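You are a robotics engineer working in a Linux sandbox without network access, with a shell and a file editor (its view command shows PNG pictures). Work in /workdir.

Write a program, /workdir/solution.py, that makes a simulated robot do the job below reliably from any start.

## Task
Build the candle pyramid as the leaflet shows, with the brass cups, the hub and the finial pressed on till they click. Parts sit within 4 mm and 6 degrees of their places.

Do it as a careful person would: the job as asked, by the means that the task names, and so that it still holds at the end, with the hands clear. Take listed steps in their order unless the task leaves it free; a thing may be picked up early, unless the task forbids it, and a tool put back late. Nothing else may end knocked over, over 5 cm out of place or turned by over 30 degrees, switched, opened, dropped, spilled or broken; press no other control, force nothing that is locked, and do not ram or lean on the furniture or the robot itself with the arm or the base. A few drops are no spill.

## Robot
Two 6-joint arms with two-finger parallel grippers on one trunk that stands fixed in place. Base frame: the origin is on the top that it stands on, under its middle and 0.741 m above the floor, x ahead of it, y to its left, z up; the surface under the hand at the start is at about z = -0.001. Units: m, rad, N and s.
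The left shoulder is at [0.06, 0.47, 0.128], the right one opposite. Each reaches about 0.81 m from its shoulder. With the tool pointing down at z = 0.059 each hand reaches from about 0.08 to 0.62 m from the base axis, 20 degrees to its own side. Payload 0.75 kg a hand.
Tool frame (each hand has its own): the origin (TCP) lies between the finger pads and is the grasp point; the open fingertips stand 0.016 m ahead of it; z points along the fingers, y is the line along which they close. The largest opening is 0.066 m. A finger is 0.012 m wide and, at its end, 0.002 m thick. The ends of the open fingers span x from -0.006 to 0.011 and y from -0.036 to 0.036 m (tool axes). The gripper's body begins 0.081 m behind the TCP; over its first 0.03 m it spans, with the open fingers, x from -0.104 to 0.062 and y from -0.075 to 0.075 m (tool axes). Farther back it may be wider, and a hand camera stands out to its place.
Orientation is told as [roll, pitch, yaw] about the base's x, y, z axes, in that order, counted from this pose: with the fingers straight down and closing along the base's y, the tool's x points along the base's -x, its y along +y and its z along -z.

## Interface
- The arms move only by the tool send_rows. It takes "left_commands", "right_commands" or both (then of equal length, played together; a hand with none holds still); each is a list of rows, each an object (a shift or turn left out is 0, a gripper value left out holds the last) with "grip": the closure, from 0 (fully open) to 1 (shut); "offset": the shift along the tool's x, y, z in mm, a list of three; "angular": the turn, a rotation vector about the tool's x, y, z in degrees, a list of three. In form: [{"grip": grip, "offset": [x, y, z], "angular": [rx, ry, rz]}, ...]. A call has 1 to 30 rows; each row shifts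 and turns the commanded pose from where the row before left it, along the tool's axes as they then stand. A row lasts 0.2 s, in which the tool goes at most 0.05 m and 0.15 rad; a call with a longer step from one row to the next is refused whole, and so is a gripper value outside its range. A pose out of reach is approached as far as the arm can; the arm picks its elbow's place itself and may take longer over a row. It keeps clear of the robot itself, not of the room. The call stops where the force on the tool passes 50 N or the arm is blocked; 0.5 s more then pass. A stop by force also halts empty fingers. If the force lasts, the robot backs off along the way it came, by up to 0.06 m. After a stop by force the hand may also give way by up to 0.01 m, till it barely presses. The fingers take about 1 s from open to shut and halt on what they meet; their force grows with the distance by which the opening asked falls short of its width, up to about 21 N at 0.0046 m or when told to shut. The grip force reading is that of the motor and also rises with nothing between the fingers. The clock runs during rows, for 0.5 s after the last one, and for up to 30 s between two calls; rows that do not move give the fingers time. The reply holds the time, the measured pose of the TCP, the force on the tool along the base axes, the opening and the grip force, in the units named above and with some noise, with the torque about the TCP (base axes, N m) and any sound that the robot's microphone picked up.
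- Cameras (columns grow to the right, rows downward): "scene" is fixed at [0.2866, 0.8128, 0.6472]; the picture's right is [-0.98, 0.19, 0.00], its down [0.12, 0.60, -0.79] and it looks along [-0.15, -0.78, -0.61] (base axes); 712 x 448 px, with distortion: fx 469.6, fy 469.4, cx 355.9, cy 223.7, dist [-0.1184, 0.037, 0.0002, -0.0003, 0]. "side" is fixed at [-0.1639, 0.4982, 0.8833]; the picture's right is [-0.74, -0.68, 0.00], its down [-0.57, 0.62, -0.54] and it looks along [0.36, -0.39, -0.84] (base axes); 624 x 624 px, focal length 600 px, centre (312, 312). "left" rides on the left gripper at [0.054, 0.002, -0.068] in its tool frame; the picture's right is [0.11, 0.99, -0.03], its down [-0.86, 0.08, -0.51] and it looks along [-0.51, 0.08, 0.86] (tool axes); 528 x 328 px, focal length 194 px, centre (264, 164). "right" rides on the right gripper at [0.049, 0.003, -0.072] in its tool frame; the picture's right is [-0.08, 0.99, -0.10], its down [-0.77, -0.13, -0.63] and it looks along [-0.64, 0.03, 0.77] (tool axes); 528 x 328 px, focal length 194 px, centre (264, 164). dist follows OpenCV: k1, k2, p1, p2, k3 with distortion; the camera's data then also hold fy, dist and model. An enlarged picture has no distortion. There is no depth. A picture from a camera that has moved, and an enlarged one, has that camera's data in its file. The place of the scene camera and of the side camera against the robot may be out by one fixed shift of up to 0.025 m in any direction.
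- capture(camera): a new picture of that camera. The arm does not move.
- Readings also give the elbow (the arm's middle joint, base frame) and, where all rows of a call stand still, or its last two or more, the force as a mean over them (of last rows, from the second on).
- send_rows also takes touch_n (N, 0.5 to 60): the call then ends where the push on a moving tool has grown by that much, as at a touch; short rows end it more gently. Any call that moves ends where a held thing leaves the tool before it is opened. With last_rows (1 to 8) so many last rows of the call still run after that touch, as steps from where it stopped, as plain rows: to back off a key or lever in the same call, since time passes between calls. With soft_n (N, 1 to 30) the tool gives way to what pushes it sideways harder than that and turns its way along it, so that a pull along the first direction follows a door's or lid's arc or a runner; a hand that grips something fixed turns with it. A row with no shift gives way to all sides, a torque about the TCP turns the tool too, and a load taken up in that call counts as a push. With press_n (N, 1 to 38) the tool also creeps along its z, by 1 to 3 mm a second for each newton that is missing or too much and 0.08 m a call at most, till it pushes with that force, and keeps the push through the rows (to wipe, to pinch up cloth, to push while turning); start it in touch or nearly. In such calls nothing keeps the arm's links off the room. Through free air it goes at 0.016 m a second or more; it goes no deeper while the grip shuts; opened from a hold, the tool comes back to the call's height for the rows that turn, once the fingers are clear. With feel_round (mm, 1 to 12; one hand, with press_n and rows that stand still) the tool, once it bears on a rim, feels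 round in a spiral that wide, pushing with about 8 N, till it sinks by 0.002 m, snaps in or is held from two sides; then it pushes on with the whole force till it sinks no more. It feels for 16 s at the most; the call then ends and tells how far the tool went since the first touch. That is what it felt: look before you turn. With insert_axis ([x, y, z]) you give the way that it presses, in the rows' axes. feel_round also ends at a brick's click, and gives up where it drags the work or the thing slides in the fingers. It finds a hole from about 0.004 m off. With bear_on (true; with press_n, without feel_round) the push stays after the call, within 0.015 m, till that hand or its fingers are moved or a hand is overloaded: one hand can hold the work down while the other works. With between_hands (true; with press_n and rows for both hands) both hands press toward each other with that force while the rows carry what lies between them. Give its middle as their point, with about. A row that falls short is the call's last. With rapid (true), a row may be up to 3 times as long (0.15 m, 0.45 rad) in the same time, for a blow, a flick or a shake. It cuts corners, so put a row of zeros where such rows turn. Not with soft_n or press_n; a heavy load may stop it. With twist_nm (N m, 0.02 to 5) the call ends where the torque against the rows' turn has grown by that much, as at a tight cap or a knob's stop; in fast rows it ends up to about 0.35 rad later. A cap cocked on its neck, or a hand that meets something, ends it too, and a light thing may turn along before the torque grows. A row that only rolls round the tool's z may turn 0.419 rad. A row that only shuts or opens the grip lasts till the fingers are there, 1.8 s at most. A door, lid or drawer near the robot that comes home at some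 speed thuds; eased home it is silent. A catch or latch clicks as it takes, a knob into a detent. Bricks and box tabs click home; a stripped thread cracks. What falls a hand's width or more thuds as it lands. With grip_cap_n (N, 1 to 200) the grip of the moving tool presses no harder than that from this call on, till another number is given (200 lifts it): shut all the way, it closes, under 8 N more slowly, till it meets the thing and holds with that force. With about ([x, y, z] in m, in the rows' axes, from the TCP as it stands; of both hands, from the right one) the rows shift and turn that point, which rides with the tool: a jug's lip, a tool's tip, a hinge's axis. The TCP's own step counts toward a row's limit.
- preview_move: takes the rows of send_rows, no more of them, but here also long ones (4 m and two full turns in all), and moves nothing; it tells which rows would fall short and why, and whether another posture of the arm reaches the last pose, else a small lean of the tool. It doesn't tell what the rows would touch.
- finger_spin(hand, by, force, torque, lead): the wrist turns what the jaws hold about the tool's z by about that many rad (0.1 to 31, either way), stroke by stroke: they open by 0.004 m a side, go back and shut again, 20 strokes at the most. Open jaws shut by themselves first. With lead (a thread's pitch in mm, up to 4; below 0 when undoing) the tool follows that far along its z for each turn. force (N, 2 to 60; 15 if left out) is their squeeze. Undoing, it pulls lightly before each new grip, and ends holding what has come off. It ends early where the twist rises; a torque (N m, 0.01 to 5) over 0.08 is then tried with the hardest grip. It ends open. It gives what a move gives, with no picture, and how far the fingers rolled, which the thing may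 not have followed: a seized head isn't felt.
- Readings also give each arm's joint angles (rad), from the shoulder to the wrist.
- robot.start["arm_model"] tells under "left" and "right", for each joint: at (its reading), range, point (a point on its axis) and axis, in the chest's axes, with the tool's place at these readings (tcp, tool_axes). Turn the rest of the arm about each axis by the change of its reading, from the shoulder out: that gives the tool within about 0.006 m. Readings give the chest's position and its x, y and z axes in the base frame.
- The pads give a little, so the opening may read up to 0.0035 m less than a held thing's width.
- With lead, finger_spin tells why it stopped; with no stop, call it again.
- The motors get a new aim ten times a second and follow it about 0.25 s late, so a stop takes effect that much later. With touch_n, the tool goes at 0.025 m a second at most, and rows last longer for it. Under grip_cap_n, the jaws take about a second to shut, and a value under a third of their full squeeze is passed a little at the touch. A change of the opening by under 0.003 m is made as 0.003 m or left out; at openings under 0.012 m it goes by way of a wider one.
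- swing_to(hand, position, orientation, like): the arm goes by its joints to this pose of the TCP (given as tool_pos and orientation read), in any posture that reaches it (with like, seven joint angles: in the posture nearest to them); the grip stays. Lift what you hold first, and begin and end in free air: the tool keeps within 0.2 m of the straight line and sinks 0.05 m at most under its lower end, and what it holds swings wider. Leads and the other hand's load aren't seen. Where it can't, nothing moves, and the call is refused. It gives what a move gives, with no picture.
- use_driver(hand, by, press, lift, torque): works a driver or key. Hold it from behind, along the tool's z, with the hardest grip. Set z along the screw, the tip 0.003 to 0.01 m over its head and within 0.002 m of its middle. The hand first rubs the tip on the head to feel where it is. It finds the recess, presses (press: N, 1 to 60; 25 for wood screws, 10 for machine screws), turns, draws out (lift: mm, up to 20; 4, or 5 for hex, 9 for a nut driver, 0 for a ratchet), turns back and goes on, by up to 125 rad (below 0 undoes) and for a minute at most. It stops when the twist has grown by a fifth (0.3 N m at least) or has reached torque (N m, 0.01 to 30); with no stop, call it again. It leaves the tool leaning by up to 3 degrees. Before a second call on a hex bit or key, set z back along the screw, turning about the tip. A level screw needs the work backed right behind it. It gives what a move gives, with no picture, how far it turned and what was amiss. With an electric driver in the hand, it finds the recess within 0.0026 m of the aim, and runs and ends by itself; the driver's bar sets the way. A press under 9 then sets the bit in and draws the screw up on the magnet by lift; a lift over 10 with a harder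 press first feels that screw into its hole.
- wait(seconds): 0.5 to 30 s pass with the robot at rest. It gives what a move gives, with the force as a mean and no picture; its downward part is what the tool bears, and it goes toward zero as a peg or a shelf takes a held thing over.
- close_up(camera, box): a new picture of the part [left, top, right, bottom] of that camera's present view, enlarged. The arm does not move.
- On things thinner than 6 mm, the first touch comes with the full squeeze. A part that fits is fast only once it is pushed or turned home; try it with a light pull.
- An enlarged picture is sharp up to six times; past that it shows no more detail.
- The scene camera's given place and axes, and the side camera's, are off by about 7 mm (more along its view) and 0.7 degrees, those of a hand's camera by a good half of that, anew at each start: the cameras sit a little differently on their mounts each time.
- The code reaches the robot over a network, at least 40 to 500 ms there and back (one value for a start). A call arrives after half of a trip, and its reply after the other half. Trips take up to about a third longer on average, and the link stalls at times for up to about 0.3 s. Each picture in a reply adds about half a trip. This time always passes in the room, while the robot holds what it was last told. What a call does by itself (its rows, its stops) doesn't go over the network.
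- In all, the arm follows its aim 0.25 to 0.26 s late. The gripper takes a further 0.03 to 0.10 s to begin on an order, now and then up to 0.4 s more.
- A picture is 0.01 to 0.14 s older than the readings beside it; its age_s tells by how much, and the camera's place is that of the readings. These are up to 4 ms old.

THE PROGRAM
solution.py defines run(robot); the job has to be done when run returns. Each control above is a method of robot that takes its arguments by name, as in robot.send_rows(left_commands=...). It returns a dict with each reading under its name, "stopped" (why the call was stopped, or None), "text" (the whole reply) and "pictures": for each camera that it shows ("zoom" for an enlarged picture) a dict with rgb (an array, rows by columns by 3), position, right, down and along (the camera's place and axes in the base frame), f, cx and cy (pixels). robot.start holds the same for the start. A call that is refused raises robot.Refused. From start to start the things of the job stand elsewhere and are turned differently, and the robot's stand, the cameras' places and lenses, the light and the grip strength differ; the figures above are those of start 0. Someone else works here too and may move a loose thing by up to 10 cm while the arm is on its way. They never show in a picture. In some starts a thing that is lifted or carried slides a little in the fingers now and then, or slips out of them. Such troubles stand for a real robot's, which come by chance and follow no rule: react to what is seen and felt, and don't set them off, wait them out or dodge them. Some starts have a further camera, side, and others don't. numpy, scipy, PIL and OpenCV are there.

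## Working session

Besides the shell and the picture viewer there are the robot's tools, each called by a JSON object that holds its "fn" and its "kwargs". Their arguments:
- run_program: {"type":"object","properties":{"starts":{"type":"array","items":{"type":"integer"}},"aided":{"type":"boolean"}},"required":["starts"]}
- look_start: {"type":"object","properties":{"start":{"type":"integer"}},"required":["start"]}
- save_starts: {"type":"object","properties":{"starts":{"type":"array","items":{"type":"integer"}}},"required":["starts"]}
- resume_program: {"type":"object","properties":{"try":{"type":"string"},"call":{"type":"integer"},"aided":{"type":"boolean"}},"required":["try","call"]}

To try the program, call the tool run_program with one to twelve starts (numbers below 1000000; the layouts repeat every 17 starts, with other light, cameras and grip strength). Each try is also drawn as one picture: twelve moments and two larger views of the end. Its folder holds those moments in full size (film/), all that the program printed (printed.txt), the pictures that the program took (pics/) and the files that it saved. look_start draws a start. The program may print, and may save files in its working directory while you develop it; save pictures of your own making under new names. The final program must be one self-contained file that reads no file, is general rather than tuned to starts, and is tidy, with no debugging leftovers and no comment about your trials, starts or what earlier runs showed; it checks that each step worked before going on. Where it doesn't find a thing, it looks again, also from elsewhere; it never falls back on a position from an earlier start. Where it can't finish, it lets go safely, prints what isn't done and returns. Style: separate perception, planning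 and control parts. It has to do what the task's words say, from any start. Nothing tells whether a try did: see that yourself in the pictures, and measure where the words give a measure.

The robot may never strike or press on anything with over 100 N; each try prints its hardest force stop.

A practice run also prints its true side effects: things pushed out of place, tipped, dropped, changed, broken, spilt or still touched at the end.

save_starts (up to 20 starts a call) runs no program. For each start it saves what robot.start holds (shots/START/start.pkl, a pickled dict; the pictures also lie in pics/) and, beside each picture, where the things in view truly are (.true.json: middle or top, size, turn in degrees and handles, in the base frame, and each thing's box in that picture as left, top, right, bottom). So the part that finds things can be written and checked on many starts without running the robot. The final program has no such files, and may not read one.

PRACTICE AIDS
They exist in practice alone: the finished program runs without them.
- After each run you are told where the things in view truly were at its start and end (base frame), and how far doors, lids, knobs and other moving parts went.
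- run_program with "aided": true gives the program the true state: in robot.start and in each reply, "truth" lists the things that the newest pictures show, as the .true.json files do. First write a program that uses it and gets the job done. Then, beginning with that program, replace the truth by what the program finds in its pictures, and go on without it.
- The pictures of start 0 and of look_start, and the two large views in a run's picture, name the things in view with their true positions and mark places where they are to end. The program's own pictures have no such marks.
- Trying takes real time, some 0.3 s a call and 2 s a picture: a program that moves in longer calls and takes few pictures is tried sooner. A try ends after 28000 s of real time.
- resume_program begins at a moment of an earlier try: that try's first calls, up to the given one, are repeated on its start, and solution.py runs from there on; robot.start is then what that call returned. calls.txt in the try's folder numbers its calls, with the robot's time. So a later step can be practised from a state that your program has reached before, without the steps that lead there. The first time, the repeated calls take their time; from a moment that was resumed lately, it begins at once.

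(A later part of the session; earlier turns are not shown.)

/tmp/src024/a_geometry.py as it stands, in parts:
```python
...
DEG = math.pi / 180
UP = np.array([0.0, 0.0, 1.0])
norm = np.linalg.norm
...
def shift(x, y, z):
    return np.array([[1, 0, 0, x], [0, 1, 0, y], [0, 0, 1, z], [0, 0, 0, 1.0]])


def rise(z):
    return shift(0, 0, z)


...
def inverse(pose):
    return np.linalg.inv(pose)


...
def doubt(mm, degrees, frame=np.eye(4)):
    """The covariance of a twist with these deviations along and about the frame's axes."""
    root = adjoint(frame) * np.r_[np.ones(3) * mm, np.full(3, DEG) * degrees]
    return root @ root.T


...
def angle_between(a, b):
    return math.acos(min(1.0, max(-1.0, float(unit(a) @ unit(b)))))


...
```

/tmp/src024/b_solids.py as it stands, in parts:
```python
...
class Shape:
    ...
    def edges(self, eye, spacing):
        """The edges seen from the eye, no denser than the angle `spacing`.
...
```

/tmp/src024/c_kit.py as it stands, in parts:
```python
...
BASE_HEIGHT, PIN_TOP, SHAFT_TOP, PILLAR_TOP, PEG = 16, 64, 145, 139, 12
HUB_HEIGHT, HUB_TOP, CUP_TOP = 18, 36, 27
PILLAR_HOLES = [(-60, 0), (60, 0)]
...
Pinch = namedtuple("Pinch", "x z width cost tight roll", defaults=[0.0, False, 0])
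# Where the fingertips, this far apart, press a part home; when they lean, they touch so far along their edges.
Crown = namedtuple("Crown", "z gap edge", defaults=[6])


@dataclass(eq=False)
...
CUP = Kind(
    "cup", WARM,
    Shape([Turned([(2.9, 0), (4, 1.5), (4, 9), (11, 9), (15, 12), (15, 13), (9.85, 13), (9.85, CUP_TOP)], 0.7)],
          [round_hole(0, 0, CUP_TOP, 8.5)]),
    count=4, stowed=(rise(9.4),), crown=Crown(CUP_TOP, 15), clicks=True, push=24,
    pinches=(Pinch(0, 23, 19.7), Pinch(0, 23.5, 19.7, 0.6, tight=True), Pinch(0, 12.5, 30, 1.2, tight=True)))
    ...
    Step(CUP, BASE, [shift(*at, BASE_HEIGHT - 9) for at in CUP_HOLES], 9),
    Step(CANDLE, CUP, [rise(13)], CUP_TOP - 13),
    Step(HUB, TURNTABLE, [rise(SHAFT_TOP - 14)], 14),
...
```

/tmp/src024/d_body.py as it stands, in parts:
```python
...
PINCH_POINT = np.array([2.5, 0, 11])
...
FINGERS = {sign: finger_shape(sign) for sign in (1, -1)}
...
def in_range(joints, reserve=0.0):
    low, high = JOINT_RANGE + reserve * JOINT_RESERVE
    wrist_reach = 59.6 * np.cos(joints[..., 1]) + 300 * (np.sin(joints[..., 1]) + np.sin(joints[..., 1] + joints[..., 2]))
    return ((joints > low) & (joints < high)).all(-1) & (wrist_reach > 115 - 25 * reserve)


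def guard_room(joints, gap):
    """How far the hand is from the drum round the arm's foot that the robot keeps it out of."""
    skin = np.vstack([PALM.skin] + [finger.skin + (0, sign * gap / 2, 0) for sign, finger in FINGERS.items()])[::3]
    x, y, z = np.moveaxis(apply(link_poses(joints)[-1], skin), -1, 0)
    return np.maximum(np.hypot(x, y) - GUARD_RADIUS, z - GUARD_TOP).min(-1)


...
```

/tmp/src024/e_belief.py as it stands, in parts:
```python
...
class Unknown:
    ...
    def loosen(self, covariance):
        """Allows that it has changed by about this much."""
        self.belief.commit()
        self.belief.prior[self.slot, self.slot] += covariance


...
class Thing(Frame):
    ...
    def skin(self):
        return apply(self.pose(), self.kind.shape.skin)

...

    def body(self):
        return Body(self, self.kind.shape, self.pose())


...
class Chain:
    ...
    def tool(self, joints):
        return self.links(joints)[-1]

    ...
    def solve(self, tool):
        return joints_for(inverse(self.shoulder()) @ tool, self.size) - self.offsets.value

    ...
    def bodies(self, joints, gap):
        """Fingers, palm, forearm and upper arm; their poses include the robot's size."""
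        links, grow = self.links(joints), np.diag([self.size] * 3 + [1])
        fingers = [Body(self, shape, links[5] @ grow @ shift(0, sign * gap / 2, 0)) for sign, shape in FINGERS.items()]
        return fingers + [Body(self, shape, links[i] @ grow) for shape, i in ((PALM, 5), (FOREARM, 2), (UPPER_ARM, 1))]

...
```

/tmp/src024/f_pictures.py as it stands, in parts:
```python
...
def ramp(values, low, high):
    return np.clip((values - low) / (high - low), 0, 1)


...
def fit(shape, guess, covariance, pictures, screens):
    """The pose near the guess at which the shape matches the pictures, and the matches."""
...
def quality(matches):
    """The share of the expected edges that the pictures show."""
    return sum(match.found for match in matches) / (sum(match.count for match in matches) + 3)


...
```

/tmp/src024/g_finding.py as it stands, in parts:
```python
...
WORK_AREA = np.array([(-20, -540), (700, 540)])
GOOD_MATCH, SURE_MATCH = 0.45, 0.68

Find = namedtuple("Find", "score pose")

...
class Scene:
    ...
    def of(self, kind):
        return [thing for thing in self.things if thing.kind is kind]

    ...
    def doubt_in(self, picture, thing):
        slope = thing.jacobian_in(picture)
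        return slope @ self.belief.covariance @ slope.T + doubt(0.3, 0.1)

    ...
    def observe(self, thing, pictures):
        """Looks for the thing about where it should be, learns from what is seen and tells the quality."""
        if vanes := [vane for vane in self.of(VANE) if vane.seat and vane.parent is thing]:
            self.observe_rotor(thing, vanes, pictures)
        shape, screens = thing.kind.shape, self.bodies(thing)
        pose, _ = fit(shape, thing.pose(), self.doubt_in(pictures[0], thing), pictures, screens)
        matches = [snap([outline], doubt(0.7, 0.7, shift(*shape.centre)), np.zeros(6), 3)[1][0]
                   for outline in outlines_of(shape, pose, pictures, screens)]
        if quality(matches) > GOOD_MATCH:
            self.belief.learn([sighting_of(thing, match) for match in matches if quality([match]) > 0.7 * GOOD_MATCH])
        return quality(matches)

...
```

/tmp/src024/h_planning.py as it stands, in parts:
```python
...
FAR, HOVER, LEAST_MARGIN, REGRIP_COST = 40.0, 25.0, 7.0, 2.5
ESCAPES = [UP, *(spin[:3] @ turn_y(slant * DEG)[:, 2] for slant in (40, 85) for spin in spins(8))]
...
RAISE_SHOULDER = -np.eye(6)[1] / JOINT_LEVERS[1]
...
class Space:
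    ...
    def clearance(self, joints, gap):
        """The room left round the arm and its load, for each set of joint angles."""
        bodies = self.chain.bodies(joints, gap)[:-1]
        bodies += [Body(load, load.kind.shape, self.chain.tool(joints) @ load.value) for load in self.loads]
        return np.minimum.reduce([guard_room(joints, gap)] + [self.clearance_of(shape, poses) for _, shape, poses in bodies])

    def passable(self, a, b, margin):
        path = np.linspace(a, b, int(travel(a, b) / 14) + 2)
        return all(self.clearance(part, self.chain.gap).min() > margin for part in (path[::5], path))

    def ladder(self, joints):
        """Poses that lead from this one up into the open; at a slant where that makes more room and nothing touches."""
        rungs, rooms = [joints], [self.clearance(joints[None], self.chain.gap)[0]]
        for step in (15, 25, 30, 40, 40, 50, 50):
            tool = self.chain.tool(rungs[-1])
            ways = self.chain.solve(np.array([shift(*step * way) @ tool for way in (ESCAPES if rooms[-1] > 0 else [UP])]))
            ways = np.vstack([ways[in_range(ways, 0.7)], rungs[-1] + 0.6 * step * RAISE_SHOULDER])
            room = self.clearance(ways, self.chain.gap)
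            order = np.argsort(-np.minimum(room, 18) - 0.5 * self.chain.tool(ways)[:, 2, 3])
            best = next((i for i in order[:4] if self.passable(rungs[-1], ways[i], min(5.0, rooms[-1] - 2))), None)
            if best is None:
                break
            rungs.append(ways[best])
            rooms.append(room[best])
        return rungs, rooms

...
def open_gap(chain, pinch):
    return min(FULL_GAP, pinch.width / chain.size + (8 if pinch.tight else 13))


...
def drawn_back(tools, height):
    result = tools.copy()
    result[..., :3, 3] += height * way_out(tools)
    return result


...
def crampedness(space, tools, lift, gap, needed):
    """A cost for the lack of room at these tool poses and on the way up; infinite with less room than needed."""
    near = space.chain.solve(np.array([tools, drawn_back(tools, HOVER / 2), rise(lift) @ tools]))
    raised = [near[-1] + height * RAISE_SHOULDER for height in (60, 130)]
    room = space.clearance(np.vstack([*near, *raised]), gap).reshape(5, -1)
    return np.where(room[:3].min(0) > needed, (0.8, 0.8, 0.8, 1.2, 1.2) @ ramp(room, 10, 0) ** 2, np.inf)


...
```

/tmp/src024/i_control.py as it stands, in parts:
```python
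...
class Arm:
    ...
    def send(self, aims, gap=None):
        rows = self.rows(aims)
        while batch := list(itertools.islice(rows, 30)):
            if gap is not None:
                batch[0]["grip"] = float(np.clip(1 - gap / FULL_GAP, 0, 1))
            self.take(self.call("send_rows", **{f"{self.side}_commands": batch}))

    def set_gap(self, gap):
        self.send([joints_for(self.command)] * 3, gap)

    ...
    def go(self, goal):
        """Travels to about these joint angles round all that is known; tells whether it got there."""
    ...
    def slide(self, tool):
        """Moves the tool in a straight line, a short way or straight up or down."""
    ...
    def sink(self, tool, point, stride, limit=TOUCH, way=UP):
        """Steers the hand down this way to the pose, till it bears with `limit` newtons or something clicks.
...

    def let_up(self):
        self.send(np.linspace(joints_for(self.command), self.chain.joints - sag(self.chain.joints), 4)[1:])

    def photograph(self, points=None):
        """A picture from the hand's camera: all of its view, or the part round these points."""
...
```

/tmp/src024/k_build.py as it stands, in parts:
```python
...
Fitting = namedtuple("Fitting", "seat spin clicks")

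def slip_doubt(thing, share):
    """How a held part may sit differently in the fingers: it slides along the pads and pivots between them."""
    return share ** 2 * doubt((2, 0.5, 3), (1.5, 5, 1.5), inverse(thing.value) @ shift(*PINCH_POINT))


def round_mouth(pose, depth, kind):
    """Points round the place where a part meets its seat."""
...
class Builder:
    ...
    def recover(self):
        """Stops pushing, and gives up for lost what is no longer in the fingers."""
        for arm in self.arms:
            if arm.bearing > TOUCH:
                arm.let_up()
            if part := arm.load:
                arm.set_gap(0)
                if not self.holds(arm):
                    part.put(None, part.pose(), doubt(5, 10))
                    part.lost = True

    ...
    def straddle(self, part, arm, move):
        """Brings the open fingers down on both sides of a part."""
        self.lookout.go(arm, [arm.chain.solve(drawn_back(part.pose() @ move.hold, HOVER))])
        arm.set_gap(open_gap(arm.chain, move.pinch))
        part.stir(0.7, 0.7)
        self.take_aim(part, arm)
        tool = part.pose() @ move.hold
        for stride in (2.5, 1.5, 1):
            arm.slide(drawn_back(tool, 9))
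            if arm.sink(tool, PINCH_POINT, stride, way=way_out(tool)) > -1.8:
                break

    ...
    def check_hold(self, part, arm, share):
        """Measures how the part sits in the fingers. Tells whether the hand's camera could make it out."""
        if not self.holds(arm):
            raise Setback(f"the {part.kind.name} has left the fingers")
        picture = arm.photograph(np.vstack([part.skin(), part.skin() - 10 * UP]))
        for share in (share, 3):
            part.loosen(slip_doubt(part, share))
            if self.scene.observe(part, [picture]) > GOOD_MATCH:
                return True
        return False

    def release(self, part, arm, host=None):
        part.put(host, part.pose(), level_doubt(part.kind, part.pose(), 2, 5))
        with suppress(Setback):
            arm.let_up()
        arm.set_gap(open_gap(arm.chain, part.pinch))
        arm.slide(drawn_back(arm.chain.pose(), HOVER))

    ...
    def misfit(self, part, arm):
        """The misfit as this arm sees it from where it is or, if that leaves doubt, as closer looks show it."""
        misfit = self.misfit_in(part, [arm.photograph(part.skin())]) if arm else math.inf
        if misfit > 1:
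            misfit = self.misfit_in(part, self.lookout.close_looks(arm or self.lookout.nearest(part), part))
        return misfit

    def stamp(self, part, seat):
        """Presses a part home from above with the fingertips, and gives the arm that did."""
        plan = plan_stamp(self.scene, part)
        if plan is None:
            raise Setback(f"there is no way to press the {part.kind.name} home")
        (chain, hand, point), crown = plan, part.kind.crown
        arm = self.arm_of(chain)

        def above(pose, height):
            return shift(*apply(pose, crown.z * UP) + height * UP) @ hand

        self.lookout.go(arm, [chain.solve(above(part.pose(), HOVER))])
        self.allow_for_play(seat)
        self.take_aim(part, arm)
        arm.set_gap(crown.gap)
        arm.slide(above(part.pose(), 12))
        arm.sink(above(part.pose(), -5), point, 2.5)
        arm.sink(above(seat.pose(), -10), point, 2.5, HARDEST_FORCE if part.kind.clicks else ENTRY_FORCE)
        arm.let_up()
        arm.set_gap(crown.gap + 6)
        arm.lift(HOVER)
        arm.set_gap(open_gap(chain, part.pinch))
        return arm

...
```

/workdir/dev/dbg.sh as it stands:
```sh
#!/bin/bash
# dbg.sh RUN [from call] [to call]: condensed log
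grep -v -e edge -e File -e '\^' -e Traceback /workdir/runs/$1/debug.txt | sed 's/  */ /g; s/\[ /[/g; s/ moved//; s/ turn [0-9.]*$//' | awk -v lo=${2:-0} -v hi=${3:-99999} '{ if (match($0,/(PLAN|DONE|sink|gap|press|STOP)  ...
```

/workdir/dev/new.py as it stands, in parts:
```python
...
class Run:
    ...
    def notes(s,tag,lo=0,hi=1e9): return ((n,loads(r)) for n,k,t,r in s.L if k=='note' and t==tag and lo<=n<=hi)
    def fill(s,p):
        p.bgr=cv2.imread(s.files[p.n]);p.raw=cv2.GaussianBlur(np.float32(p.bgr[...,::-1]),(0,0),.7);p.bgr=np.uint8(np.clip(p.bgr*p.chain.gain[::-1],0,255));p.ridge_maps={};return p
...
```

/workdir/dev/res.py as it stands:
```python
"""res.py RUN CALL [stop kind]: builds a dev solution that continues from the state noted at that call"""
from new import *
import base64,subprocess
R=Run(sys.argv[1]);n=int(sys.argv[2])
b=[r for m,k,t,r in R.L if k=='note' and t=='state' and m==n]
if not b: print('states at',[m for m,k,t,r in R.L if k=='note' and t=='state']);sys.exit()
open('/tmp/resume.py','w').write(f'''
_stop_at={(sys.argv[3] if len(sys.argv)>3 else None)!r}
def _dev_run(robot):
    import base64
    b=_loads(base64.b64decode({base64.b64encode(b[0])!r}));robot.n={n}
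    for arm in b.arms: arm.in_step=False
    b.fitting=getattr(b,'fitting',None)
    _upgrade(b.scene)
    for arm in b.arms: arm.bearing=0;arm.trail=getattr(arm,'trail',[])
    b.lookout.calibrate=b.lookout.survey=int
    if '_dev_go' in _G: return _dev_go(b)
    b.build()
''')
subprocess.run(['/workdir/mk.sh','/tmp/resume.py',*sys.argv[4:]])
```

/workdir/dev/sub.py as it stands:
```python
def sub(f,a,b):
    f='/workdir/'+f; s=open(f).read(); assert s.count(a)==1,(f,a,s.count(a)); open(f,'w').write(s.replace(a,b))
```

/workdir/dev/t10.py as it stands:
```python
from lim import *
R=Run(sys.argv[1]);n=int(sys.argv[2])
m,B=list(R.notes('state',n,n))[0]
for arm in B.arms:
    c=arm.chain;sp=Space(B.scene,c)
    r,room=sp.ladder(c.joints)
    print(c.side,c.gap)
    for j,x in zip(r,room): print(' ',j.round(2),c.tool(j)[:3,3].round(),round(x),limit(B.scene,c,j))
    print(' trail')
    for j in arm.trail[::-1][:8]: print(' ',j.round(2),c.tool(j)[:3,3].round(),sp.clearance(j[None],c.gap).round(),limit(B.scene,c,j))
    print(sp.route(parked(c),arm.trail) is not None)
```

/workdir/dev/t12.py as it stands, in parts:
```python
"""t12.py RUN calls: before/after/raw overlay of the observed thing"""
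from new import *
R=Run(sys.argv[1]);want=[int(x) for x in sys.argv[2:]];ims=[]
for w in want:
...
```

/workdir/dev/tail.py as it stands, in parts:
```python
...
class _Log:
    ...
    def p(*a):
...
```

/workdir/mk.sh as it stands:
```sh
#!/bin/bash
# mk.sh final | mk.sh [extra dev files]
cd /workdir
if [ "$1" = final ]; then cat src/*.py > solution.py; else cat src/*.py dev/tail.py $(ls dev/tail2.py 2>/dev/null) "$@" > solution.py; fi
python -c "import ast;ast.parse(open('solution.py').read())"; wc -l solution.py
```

View /workdir/view/t6.png

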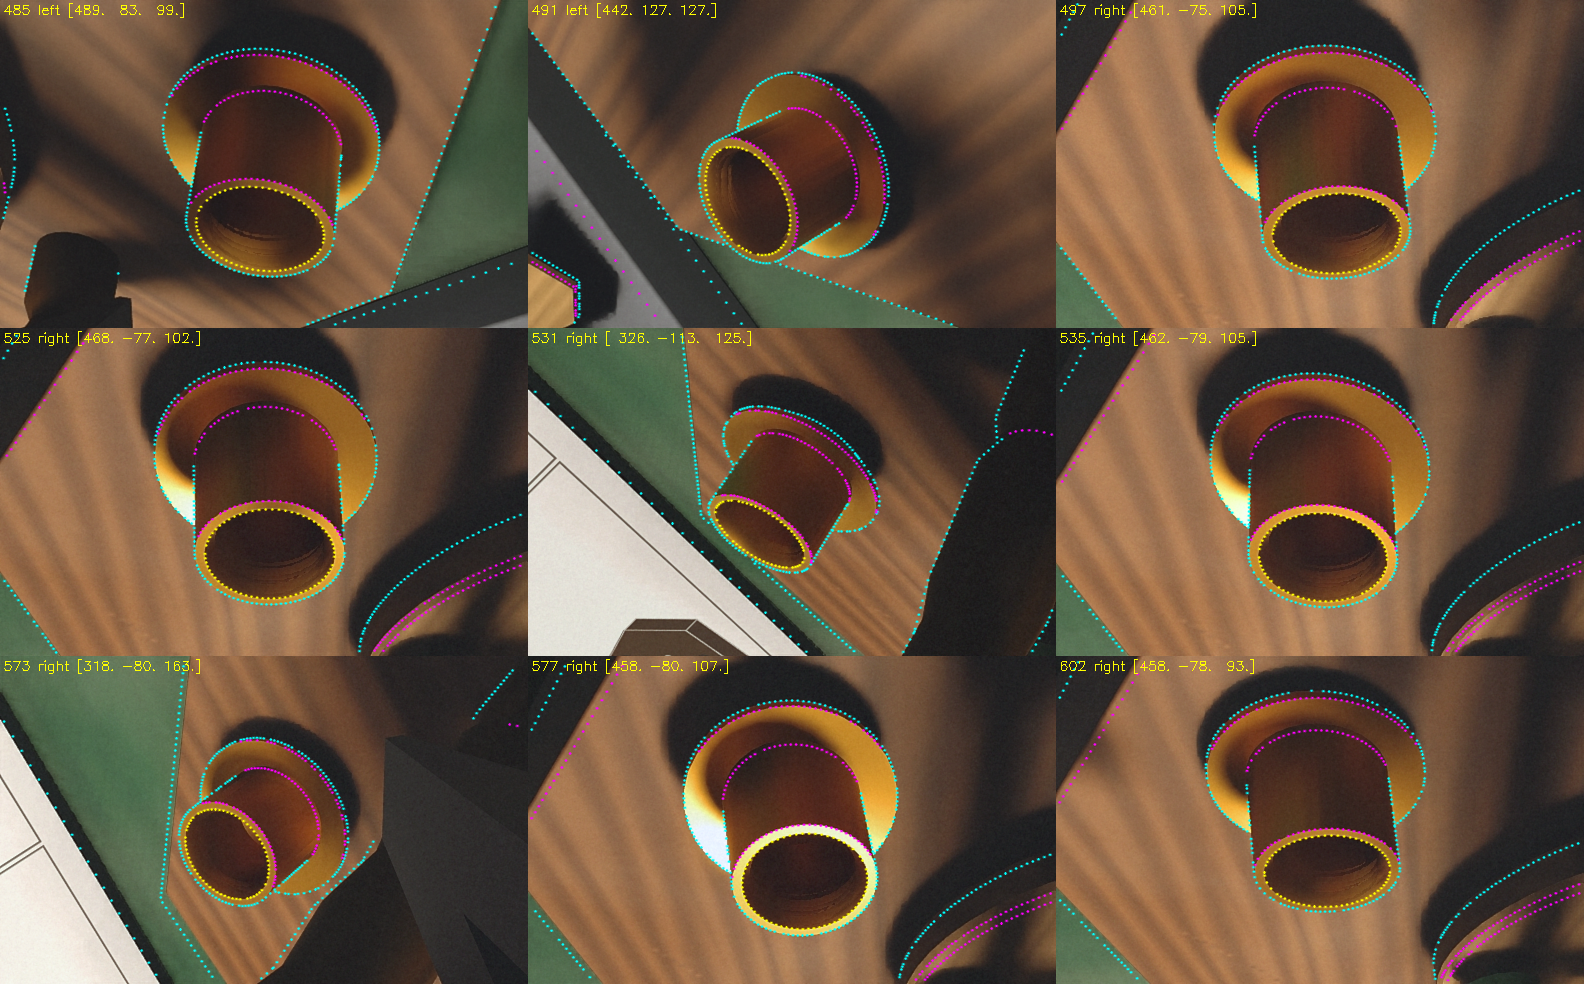

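```bash
cd /workdir && cat dev/sub.py && python - <<'E'
import sys;sys.path.insert(0,'dev')
from sub import sub
# guard with the whole skin
sub('src/d_body.py',"for sign, finger in FINGERS.items()])[::3]","for sign, finger in FINGERS.items()])")
# ladder
sub('src/h_planning.py','''        """Poses that lead from this one up into the open; at a slant where that makes more room and nothing touches."""''',
'''        """Poses that lead from this one into the open; straight up by choice where something is close enough to touch."""''')
sub('src/h_planning.py','''            ways = self.chain.solve(np.array([shift(*step * way) @ tool for way in (ESCAPES if rooms[-1] > 0 else [UP])]))
            ways = np.vstack([ways[in_range(ways, 0.7)], rungs[-1] + 0.6 * step * RAISE_SHOULDER])
            room = self.clearance(ways, self.chain.gap)
            order = np.argsort(-np.minimum(room, 18) - 0.5 * self.chain.tool(ways)[:, 2, 3])
            best = next((i for i in order[:4] if self.passable(rungs[-1], ways[i], min(5.0, rooms[-1] - 2))), None)
''','''            ways = self.chain.solve(np.array([shift(*step * way) @ tool for way in ESCAPES]))
            ways = np.vstack([rungs[-1] + 0.6 * step * RAISE_SHOULDER, ways])
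            room = self.clearance(ways, self.chain.gap)
            merits = np.minimum(room, 18) + 0.5 * self.chain.tool(ways)[:, 2, 3]
            merits[:2] += 100 * (rooms[-1] < 0)
            order = [i for i in np.argsort(-merits) if i == 0 or in_range(ways[i], 0.7)]
            best = next((i for i in order[:6] if self.passable(rungs[-1], ways[i], min(5.0, rooms[-1] - 2))), None)
''')
sub('src/h_planning.py','''    near = space.chain.solve(np.array([tools, drawn_back(tools, HOVER / 2), rise(lift) @ tools]))
    raised = [near[-1] + height * RAISE_SHOULDER for height in (60, 130)]
    room = space.clearance(np.vstack([*near, *raised]), gap).reshape(5, -1)
    return np.where(room[:3].min(0) > needed, (0.8, 0.8, 0.8, 1.2, 1.2) @ ramp(room, 10, 0) ** 2, np.inf)
''','''    near = space.chain.solve(np.array([*(drawn_back(tools, share * HOVER) for share in (0, 0.5, 1)), rise(lift) @ tools]))
    raised = [near[-1] + height * RAISE_SHOULDER for height in (60, 130)]
    room = space.clearance(np.vstack([*near, *raised]), gap).reshape(6, -1)
    return np.where(room[:4].min(0) > needed, (0.8, 0.6, 0.6, 0.6, 1.4, 1.4) @ ramp(room, 10, 0) ** 2, np.inf)
''')
# gap before travel
sub('src/k_build.py','''        self.lookout.go(arm, [arm.chain.solve(drawn_back(part.pose() @ move.hold, HOVER))])
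        arm.set_gap(open_gap(arm.chain, move.pinch))
''','''        arm.set_gap(open_gap(arm.chain, move.pinch))
        self.lookout.go(arm, [arm.chain.solve(drawn_back(part.pose() @ move.hold, HOVER))])
''')
# let up
sub('src/k_build.py','''        with suppress(Setback):
            arm.let_up()
''','''        arm.let_up()
''')
sub('src/i_control.py','''    def let_up(self):
        self.send(''','''    def let_up(self):
        with suppress(Setback):
            self.send(''')
# slips
sub('src/k_build.py','''def slip_doubt(thing, share):
    """How a held part may sit differently in the fingers: it slides along the pads and pivots between them."""
    return share ** 2 * doubt((2, 0.5, 3), (1.5, 5, 1.5), inverse(thing.value) @ shift(*PINCH_POINT))


''','')
sub('src/e_belief.py','''    def body(self):
''','''    def slip_doubt(self, share):
        """How it may sit differently in the fingers that hold it: it slides along the pads and pivots between them."""
        return share ** 2 * doubt((2, 0.5, 3), (2, 5, 2), inverse(self.value) @ shift(*PINCH_POINT))

    def body(self):
''')
sub('src/k_build.py','''        picture = arm.photograph(np.vstack([part.skin(), part.skin() - 10 * UP]))
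        for share in (share, 3):
            part.loosen(slip_doubt(part, share))
            if self.scene.observe(part, [picture]) > GOOD_MATCH:
                return True
        return False
''','''        part.loosen(part.slip_doubt(share))
        return self.scene.observe(part, [arm.photograph(np.vstack([part.skin(), part.skin() - 10 * UP]))]) > GOOD_MATCH
''')
sub('src/g_finding.py','''        pose, _ = fit(shape, thing.pose(), self.doubt_in(pictures[0], thing), pictures, screens)
''','''        covariance = self.doubt_in(pictures[0], thing)
        pose, matches = fit(shape, thing.pose(), covariance, pictures, screens)
        for share in GROSS_SLIPS * (thing.parent in self.chains):
            slipped = fit(shape, thing.pose(), covariance + thing.slip_doubt(share), pictures, screens)
            if quality(slipped[1]) > max(GOOD_MATCH, quality(matches) + 0.1):
                pose, matches = slipped
                thing.loosen(thing.slip_doubt(share))
''')
sub('src/g_finding.py','GOOD_MATCH, SURE_MATCH = 0.45, 0.68\n','GOOD_MATCH, SURE_MATCH = 0.45, 0.68\nGROSS_SLIPS = (2, 4)\n')
E
cd dev; cat > t13.py <<'E'
from new import *
R=Run(sys.argv[1]);tot=0
for n,(S,th,P,C) in R.notes('observe',150):
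    if th.parent not in S.chains: continue
    P=[R.fill(p) for p in P];sh=th.kind.shape;scr=S.bodies(th);C=C+doubt(.3,.1)
    a,ma=fit(sh,th.pose(),C,P,scr);tot+=1
    for s in GROSS_SLIPS:
        b,mb=fit(sh,th.pose(),C+th.slip_doubt(s),P,scr)
        qa,qb=quality(ma),quality(mb)
        if qb>max(qa+.08,.45):
            print(sys.argv[1][-2:],[p.n for p in P],th.kind.name,s,'own' if P[0].chain is th.parent else 'other','%.2f %.2f'%(qa,qb),'n %d %d'%(sum(m.count for m in ma),sum(m.count for m in mb)),'d %.1f tilt %.1f'%(norm((a-b)[:3,3]),angle_between(a[:3,2],b[:3,2])/DEG))
            if qb>qa+.1:a,ma=b,mb
print(sys.argv[1],tot)
E
ls ../runs | grep 024_ | OMP_NUM_THREADS=1 OPENBLAS_NUM_THREADS=1 xargs -P 2 -n 1 python t13.py > /tmp/t13.txt; grep -v start /tmp/t13.txt
```

```text
def sub(f,a,b):
    f='/workdir/'+f; s=open(f).read(); assert s.count(a)==1,(f,a,s.count(a)); open(f,'w').write(s.replace(a,b))
36 [210] turntable 2 own 0.26 0.73 n 387 337 d 28.9 tilt 0.6
36 [1343] finial 2 own 0.63 0.91 n 102 112 d 3.7 tilt 7.4
36 [1348] finial 2 other 0.34 0.91 n 140 141 d 2.1 tilt 6.9
36 [1360] finial 2 own 0.70 0.92 n 100 110 d 4.0 tilt 8.0
36 [1370] finial 2 own 0.72 0.91 n 101 112 d 3.9 tilt 7.8
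36 [1378] finial 2 own 0.74 0.91 n 101 114 d 3.9 tilt 7.7
36 [1386] finial 2 own 0.74 0.93 n 102 113 d 3.7 tilt 7.4
36 [1395] finial 2 own 0.76 0.91 n 101 112 d 3.5 tilt 7.1
36 [1405] finial 2 own 0.76 0.90 n 103 112 d 3.4 tilt 6.8
36 [1427] finial 2 own 0.69 0.87 n 103 109 d 3.4 tilt 6.9
41 [1188] finial 2 own 0.23 0.83 n 163 141 d 4.2 tilt 8.4
40 [1242] vane 4 own 0.62 0.74 n 170 138 d 1.2 tilt 2.0
40 [1293] vane 4 own 0.79 0.88 n 131 150 d 1.1 tilt 1.3
42 [659] cup 2 own 0.41 0.79 n 227 226 d 1.0 tilt 5.4
```

```bash
cd /workdir && python - <<'E'
import sys;sys.path.insert(0,'dev')
from sub import sub
sub('src/g_finding.py','GROSS_SLIPS = (2, 4)\n','')
sub('src/g_finding.py','''        for share in GROSS_SLIPS * (thing.parent in self.chains):
            slipped = fit(shape, thing.pose(), covariance + thing.slip_doubt(share), pictures, screens)
            if quality(slipped[1]) > max(GOOD_MATCH, quality(matches) + 0.1):
                pose, matches = slipped
                thing.loosen(thing.slip_doubt(share))
''','''        if thing.parent in self.chains:
            gross_slip = thing.slip_doubt(2.5)
            slipped, rivals = fit(shape, thing.pose(), covariance + gross_slip, pictures, screens)
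            if quality(rivals) > max(GOOD_MATCH, quality(matches) + 0.1):
                pose = slipped
                thing.loosen(gross_slip)
''')
sub('src/c_kit.py','''# Where the fingertips, this far apart, press a part home; when they lean, they touch so far along their edges.
Crown = namedtuple("Crown", "z gap edge", defaults=[6])
''','''# Where the fingertips, this far apart, press a part home; when they lean, they touch so far along their edges.
# A part that would cock under the load is clasped as well.
Crown = namedtuple("Crown", "z gap edge clasp", defaults=[6, False])
''')
sub('src/c_kit.py','crown=Crown(CUP_TOP, 15), clicks','crown=Crown(CUP_DISH, 27, clasp=True), clicks')
sub('src/c_kit.py','HUB_HEIGHT, HUB_TOP, CUP_TOP = 18, 36, 27','HUB_HEIGHT, HUB_TOP, CUP_DISH, CUP_TOP = 18, 36, 13, 27')
sub('src/c_kit.py','(15, 12), (15, 13), (9.85, 13), (9.85, CUP_TOP)','(15, 12), (15, CUP_DISH), (9.85, CUP_DISH), (9.85, CUP_TOP)')
sub('src/c_kit.py','[rise(13)], CUP_TOP - 13)','[rise(CUP_DISH)], CUP_TOP - CUP_DISH)')
sub('src/k_build.py','''        arm.slide(above(part.pose(), 12))
        arm.sink(above(part.pose(), -5), point, 2.5)
''','''        arm.slide(above(part.pose(), 19))
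        arm.sink(above(part.pose(), 0), point, 2.5)
        if crown.clasp:
            arm.set_gap(0)
''')
E
cd dev && python res.py 024_start40 0; python t10.py 024_start35 400 | head -9
```

```text
states at [204, 279, 331, 371, 432, 602, 729, 774, 821, 878, 920, 963, 1004, 1083, 1133, 1185, 1270, 1348, 1437, 1520]
left 34.0
  [-0.82  0.9   0.83 -0.69  1.28  1.53] [360. -43.  62.] -3 [(1, 'beam', 2), (10, 'cup', 0)]
  [-0.8   0.97  0.7  -0.68  1.34  1.5 ] [375. -43.  63.] 9 [(10, 'cup', 1), (13, 'beam', 2)]
  [-0.77  0.96  0.65 -0.68  1.41  1.49] [386. -32.  82.] 19 [(23, 'beam', 2), (34, 'cup', 1)]
  [-0.77  0.96  0.54 -0.67  1.49  1.42] [386. -32. 112.] 36 [(27, 'beam', 2), (36, 'beam', 1)]
  [-0.77  0.77  0.79 -0.68  1.45  1.46] [368. -14. 143.] 27 [(21, 'beam', 1), (27, 'turntable', 1)]
  [-0.77  0.8   0.6  -0.67  1.57  1.36] [368. -14. 183.] 40 [(30, 'beam', 1), (40, 'turntable', 1)]
  [-0.76  0.62  0.79 -0.67  1.56  1.37] [345.   9. 221.] 40 [(40, 'turntable', 1), (59, 'beam', 0)]
  [-0.7   0.71  0.48 -0.7   1.77  1.27] [368.  32. 259.] 40 [(76, 'bound', 2), (88, 'turntable', 1)]
```

```bash
cd /workdir/dev && python res.py 024_start40 432 candle && sed -n '430,434p' ../runs/024_start40/calls.txt | cut -c1-100
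```

```text
2381 solution.py
430 1086.0 s send_rows
431 1088.5 s send_rows
432 1088.9 s close_up
433 1095.2 s send_rows
434 1096.5 s swing_to
```

{"fn": "resume_program", "kwargs": {"try": "024_start40", "call": 432}}

```text
start 40: the program ran to its end; ended at 1479 s after 191 calls; force stops 0; side effects: the hand isn't clear of py cup3; picture: runs/025_start40/film.png
truly, at the start (base frame, m): pyramid base middle [0.386, 0.055, 0.025], turned -76.0 degrees; turntable middle [0.383, 0.315, 0.084], turned 153.0 degrees; turned pillar middle [0.383, 0.414, 0.069], turned -85.0 degrees; turned pillar middle [0.386, 0.237, 0.069], turned 63.0 degrees; cross beam middle [0.215, -0.206, 0.009], turned 133.0 degrees; slim red candle middle [0.266, 0.412, 0.035], turned 73.0 degrees; slim red candle middle [0.267, 0.353, 0.035], turned 128.0 degrees; slim red candle middle [0.268, 0.294, 0.035], turned 119.0 degrees; slim red candle middle [0.269, 0.235, 0.035], turned -170.0 degrees; wooden vane middle [0.399, -0.129, 0.029], turned 103.0 degrees; wooden vane middle [0.428, -0.251, 0.029], turned -77.0 degrees; wooden vane middle [0.452, -0.117, 0.029], turned 103.0 degrees; wooden vane middle [0.48, -0.239, 0.029], turned -77.0 degrees; wooden vane middle [0.504, -0.105, 0.029], turned 103.0 degrees; wooden vane middle [0.532, -0.227, 0.029], turned -77.0 degrees; brass candle cup middle [0.156, 0.25, 0.006], turned 78.0 degrees
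truly, at the end (base frame, m): pyramid base middle [0.385, 0.056, 0.025], turned -76.0 degrees; turntable middle [0.385, 0.056, 0.089], turned -92.0 degrees; turned pillar middle [0.4, -0.003, 0.069], turned -102.0 degrees; turned pillar middle [0.371, 0.115, 0.069], turned -148.0 degrees; cross beam middle [0.385, 0.056, 0.133], turned 104.0 degrees; slim red candle middle [0.266, 0.412, 0.035], turned 73.0 degrees; slim red candle middle [0.267, 0.353, 0.035], turned 128.0 degrees; slim red candle middle [0.268, 0.294, 0.035], turned 119.0 degrees; slim red candle middle [0.269, 0.235, 0.035], turned -170.0 degrees; wooden vane middle [0.399, -0.129, 0.029], turned 103.0 degrees; wooden vane middle [0.428, -0.251, 0.029], turned -77.0 degrees; wooden vane middle [0.452, -0.117, 0.029], turned 103.0 degrees; wooden vane middle [0.48, -0.239, 0.029], turned -77.0 degrees; wooden vane middle [0.504, -0.105, 0.029], turned 103.0 degrees; wooden vane middle [0.532, -0.227, 0.029], turned -77.0 degrees; brass candle cup middle [0.454, 0.014, 0.015], turned -46.0 degrees
CRASH t('_stop_at') == step.kind.name: raise SystemError('dev stop')
                                             ^^^^^^^^^^^^^^^^^^^^^^^^^^^^^
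SystemError: dev stop
calls 623 cpu 9
```

```bash
cd /workdir && dev/dbg.sh 025_start40 | grep -v -e "see base" -e spread | cut -c1-100
```

```text
 see cup [437, 441] q=0.87 [-0.5 -0. -1. ] tilt 0.0
 PLAN 441 cup left (0, 23) lean 30/29 seat [446. 16. 7.]
 see cup [445] q=0.85 [-0.2 -0.2 -0.1] tilt 0.1
 sink 447 +4 left 0.3 z 22.1 [0.1 -0.8] F 3
 gap 452 left nominal 18.2
 see cup [455] q=0.86 [0.5 1. 0.2] tilt 0.2
 PLAN 455 cup left (0, 23) lean 30/30 seat [446. 16. 7.]
 see cup [458] q=0.83 [0.2 -0. 0. ] tilt 0.1
 see cup [463] q=0.76 [-0.1 -0.1 -0.1] tilt 0.2
 sink 467 +9 left 1.5 z 14.0 [-0.4 -0.1] F 9
 SOUND 482 heard snap
 sink 476 +6 left 1.8 z 4.4 [0.4 -0.9] F 25
 see cup [486] q=0.88 [-0.1 0.6 0.3] tilt 0.1
 DONE 486 cup [-0.2 0. 0.3 -0. -0.2 0. ]
 see cup [491, 494] q=0.91 [0.4 -0.4 -0.6] tilt 0.1
 PLAN 494 cup left (0, 23) lean 19/19 seat [337. -11. 8.]
 see cup [499] q=0.80 [-0.2 -0.2 -0.1] tilt 0.1
 sink 501 +4 left -0.6 z 21.1 [0. 0.4] F 2
 gap 506 left nominal 18.2
 see cup [509] q=0.88 [-0.1 0.2 0.1] tilt 0.5
 PLAN 509 cup left (0, 23) lean 20/20 seat [337. -11. 8.]
 see cup [512] q=0.91 [-0.1 0. 0.1] tilt 0.4
 sink 515 +11 left 1.6 z 13.7 [0.8 0.5] F 11
 SOUND 531 heard snap
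 sink 526 +5 left 3.0 z 5.1 [1.8 0.1] F 23
 see cup [535] q=0.88 [-0.8 0.2 1.2] tilt 3.4
 DONE 535 cup [-0.1 -0.2 1.2 3.2 -1.2 0. ]
 see cup [539, 543] q=0.84 [0.8 -0.6 -0.2] tilt 45.0
 PLAN 543 cup left (0, 23) lean 10/39 seat [419. 126. 7.]
 see cup [547] q=0.90 [-0.2 0.2 -0. ] tilt 44.9
 sink 549 +4 left -1.4 z 15.7 [-0.1 -0.1] F 2
 gap 554 left nominal 18.2
 see cup [557] q=0.88 [-0. 0.1 0.1] tilt 44.6
 PLAN 557 cup left (0, 23) lean 9/40 seat [419. 126. 7.]
 see cup [560] q=0.93 [0. 0.1 0.1] tilt 0.3
 sink 563 +7 left 0.7 z 13.5 [-0.7 1. ] F 12
 SOUND 574 heard snap
 sink 570 +4 left 2.8 z 5.6 [-0.4 0.4] F 18
 see cup [578] q=0.94 [0.1 -0.3 0.6] tilt 0.6
 DONE 578 cup [0.1 0. 0.6 0.5 -0.4 -0. ]
 see cup [582, 585] q=0.78 [0.2 0.5 -0.5] tilt 109.3
 PLAN 585 cup left (0, 23) lean 39/69 seat [310. 98. 8.]
 see cup [589] q=0.84 [-0.2 -0.2 0.2] tilt 109.3
 sink 591 +4 left -0.0 z 9.1 [-1. 2.] F 1
 gap 596 left nominal 18.6
 see cup [599] q=0.89 [-0.1 0.1 0.1] tilt 109.6
 PLAN 599 cup left (0, 23) lean 39/69 seat [310. 98. 8.]
 see cup [602] q=0.81 [0.1 -0.1 -0. ] tilt 0.2
 see cup [604] q=0.00 [0. 0. 0.] tilt 0.2
 see cup [605] q=0.00 [0. 0. 0.] tilt 0.2
 sink 607 +7 left 1.7 z 14.0 [-1. 0.4] F 9
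 sink 614 +2 left -0.0 z 12.3 [-0.6 0.2] F 14
 SOUND 619 heard snap
 sink 616 +3 left 1.2 z 3.6 [1.1 -0. ] F 24
 see cup [623] q=0.76 [0.7 -0.2 1.2] tilt 4.4
 DONE 623 cup [0.1 0.2 1.1 4. -2.2 0. ]
 try: (_G.get('_dev_run') or _run)(_robot)
 b.build()
 self.persist(self.add_part, step)
 return action(*arguments)
 f = getattr(cls, name); setattr(cls, name, lambda *a, **k: g(f, *a, **k))
 if _G.get('_stop_at') == step.kind.name: raise SystemError('dev stop')
SystemError: dev stop

CRASH t('_stop_at') == step.kind.name: raise SystemError('dev stop')
SystemError: dev stop
calls 623 cpu 9
 {'swing_to': array([20. , 21.58]), 'send_rows': array([140. , 365.43]), 'close_up': array([31. , 24
```

```bash
cd /workdir && cat > dev/done.py <<'E'
import sys,glob,re,numpy as np
D={}
for f in sorted(glob.glob(f'/workdir/runs/{sys.argv[1]}*/debug.txt')):
    for l in open(f):
        m=re.match(r' DONE (\d+) (\w+) \[(.*)\]',l)
        if m:
            v=np.array(m[3].split(),float);D.setdefault(m[2],[]).append((np.hypot(*v[3:5]),np.linalg.norm(v[:3]),abs(v[5]),f.split('/')[-2][9:]+':'+m[1]))
for k,v in D.items():
    print(k,len(v),'tilt',[(round(float(x[0]),1),x[3]) for x in sorted(v)[-4:]],'dist',[(round(float(x[1]),1),x[3]) for x in sorted(v,key=lambda x:x[1])[-3:]],'spin',round(float(max(x[2] for x in v)),1))
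E
python dev/done.py 024; cd dev; python t12.py 025_start40 535 623
```

```text
turntable 12 tilt [(0.8, '39:211'), (0.9, '47:202'), (0.9, '45:223'), (0.9, '48:200')] dist [(0.7, '35:202'), (0.7, '45:223'), (0.8, '48:200')] spin 0.0
pillar 24 tilt [(0.3, '46:256'), (0.3, '46:296'), (0.3, '40:331'), (0.4, '37:251')] dist [(0.6, '36:326'), (0.6, '42:307'), (0.8, '40:371')] spin 0.0
beam 12 tilt [(0.4, '35:347'), (0.4, '47:353'), (0.5, '39:357'), (0.7, '45:370')] dist [(0.4, '40:432'), (0.4, '36:386'), (0.7, '42:399')] spin 0.3
cup 45 tilt [(1.2, '38:453'), (1.2, '38:596'), (1.4, '37:414'), (2.9, '40:774')] dist [(0.9, '40:774'), (0.9, '46:403'), (1.6, '40:602')] spin 0.0
candle 44 tilt [(0.9, '38:764'), (0.9, '48:662'), (0.9, '41:654'), (1.3, '42:839')] dist [(1.1, '37:577'), (1.3, '45:626'), (1.9, '42:839')] spin 0.0
hub 11 tilt [(0.4, '40:1083'), (0.4, '46:855'), (0.4, '45:805'), (0.6, '39:760')] dist [(0.5, '39:760'), (0.8, '42:987'), (0.9, '40:1083')] spin 1.3
vane 66 tilt [(3.4, '42:1084'), (3.4, '48:1024'), (3.5, '46:903'), (3.7, '40:1133')] dist [(1.6, '39:1074'), (1.6, '41:886'), (1.6, '39:806')] spin 1.1
finial 11 tilt [(0.5, '46:1258'), (0.7, '45:1260'), (0.9, '47:1120'), (1.1, '39:1234')] dist [(0.6, '47:1120'), (0.8, '36:1471'), (1.8, '37:1145')] spin 0.0
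535 cup sd [1.28 1.33 4.08 3.   3.01 3.02] eye [-62.  42.  98.]
623 cup sd [1.36 1.34 4.07 3.   3.   3.02] eye [-89.   4.  29.]
```

View /workdir/view/t6.png

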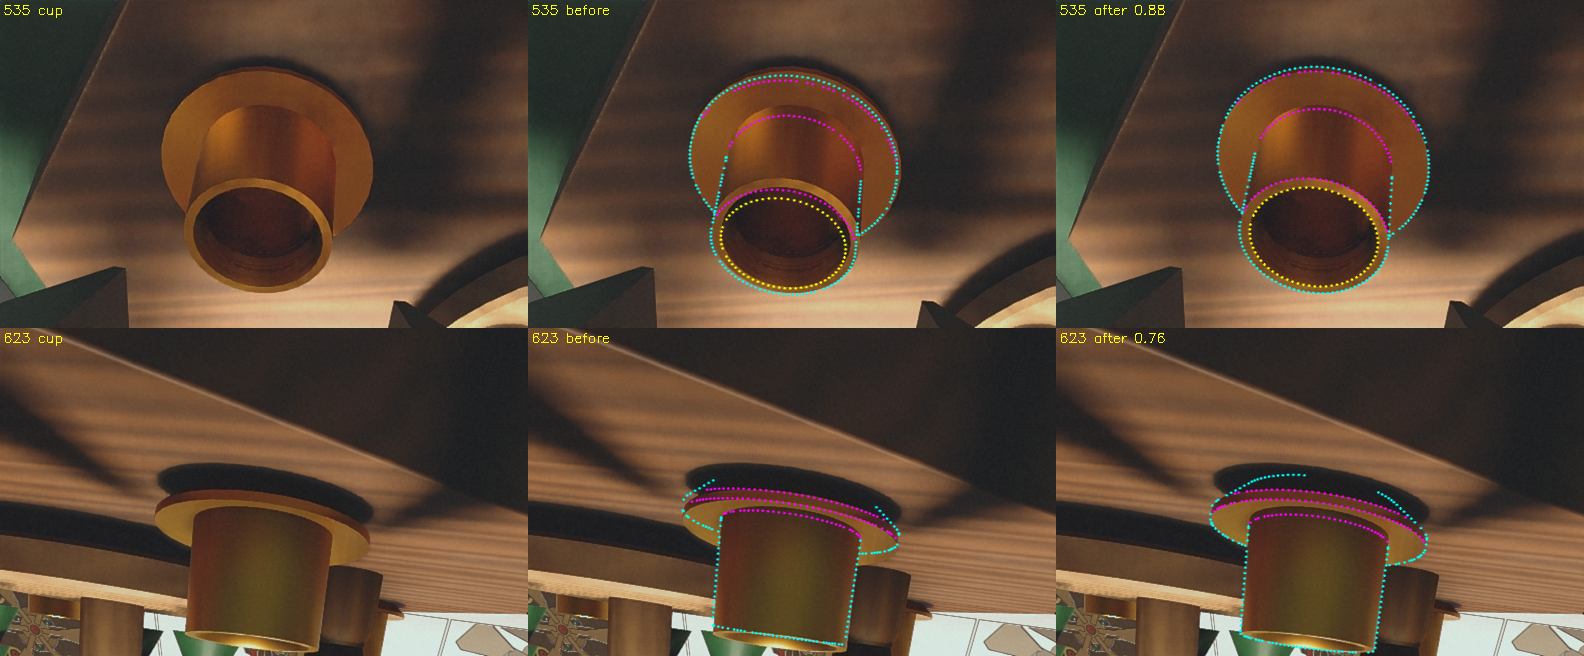

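```bash
cd /workdir/dev && head -2 ../runs/025_start40/calls.txt; tail -1 ../runs/025_start40/calls.txt; cat > /tmp/go.py <<'E'
def _dev_go(b):
    for part in b.scene.of(CUP):
        if angle_between(part.pose()[:3,2],UP)>2.5*DEG:
            b.fitting=Fitting(part.seat,np.eye(4),b.clicks)
            arm=b.stamp(part,part.seat)
            print(' misfit',b.misfit(part,arm))
            print(' misfit',b.misfit(part,None))
E
python res.py 025_start40 623 none /tmp/go.py
```

```text
1 1.0 s swing_to
2 5.6 s send_rows
623 1478.2 s close_up
2388 solution.py
```

{"fn": "resume_program", "kwargs": {"try": "025_start40", "call": 623}}

```text
start 40: the program ran to its end; ended at 1624 s after 78 calls; force stops 1, the hardest at 55 N; side effects: py cup3 is still touched; picture: runs/026_start40/film.png
truly, at the start (base frame, m): pyramid base middle [0.386, 0.055, 0.025], turned -76.0 degrees; turntable middle [0.383, 0.315, 0.084], turned 153.0 degrees; turned pillar middle [0.383, 0.414, 0.069], turned -85.0 degrees; turned pillar middle [0.386, 0.237, 0.069], turned 63.0 degrees; cross beam middle [0.215, -0.206, 0.009], turned 133.0 degrees; slim red candle middle [0.266, 0.412, 0.035], turned 73.0 degrees; slim red candle middle [0.267, 0.353, 0.035], turned 128.0 degrees; slim red candle middle [0.268, 0.294, 0.035], turned 119.0 degrees; slim red candle middle [0.269, 0.235, 0.035], turned -170.0 degrees; wooden vane middle [0.399, -0.129, 0.029], turned 103.0 degrees; wooden vane middle [0.428, -0.251, 0.029], turned -77.0 degrees; wooden vane middle [0.452, -0.117, 0.029], turned 103.0 degrees; wooden vane middle [0.48, -0.239, 0.029], turned -77.0 degrees; wooden vane middle [0.504, -0.105, 0.029], turned 103.0 degrees; wooden vane middle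 [0.532, -0.227, 0.029], turned -77.0 degrees; brass candle cup middle [0.156, 0.25, 0.006], turned 78.0 degrees
truly, at the end (base frame, m): pyramid base middle [0.386, 0.056, 0.025], turned -76.0 degrees; turntable middle [0.386, 0.056, 0.089], turned -92.0 degrees; turned pillar middle [0.401, -0.003, 0.069], turned -102.0 degrees; turned pillar middle [0.371, 0.115, 0.069], turned -148.0 degrees; cross beam middle [0.386, 0.056, 0.133], turned 104.0 degrees; slim red candle middle [0.266, 0.412, 0.035], turned 73.0 degrees; slim red candle middle [0.267, 0.353, 0.035], turned 128.0 degrees; slim red candle middle [0.268, 0.294, 0.035], turned 119.0 degrees; slim red candle middle [0.269, 0.235, 0.035], turned -170.0 degrees; wooden vane middle [0.399, -0.129, 0.029], turned 103.0 degrees; wooden vane middle [0.428, -0.251, 0.029], turned -77.0 degrees; wooden vane middle [0.452, -0.117, 0.029], turned 103.0 degrees; wooden vane middle [0.48, -0.239, 0.029], turned -77.0 degrees; wooden vane middle [0.504, -0.105, 0.029], turned 103.0 degrees; wooden vane middle [0.532, -0.227, 0.029], turned -77.0 degrees; brass candle cup middle [0.455, 0.015, 0.015], turned -46.0 degrees
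CRASH stopped in row 2 (left hand): the force on the tool passed its limit at 55 N (the readings are from after the stop); the commanded pose is now the measured one
calls 701 cpu 2
```

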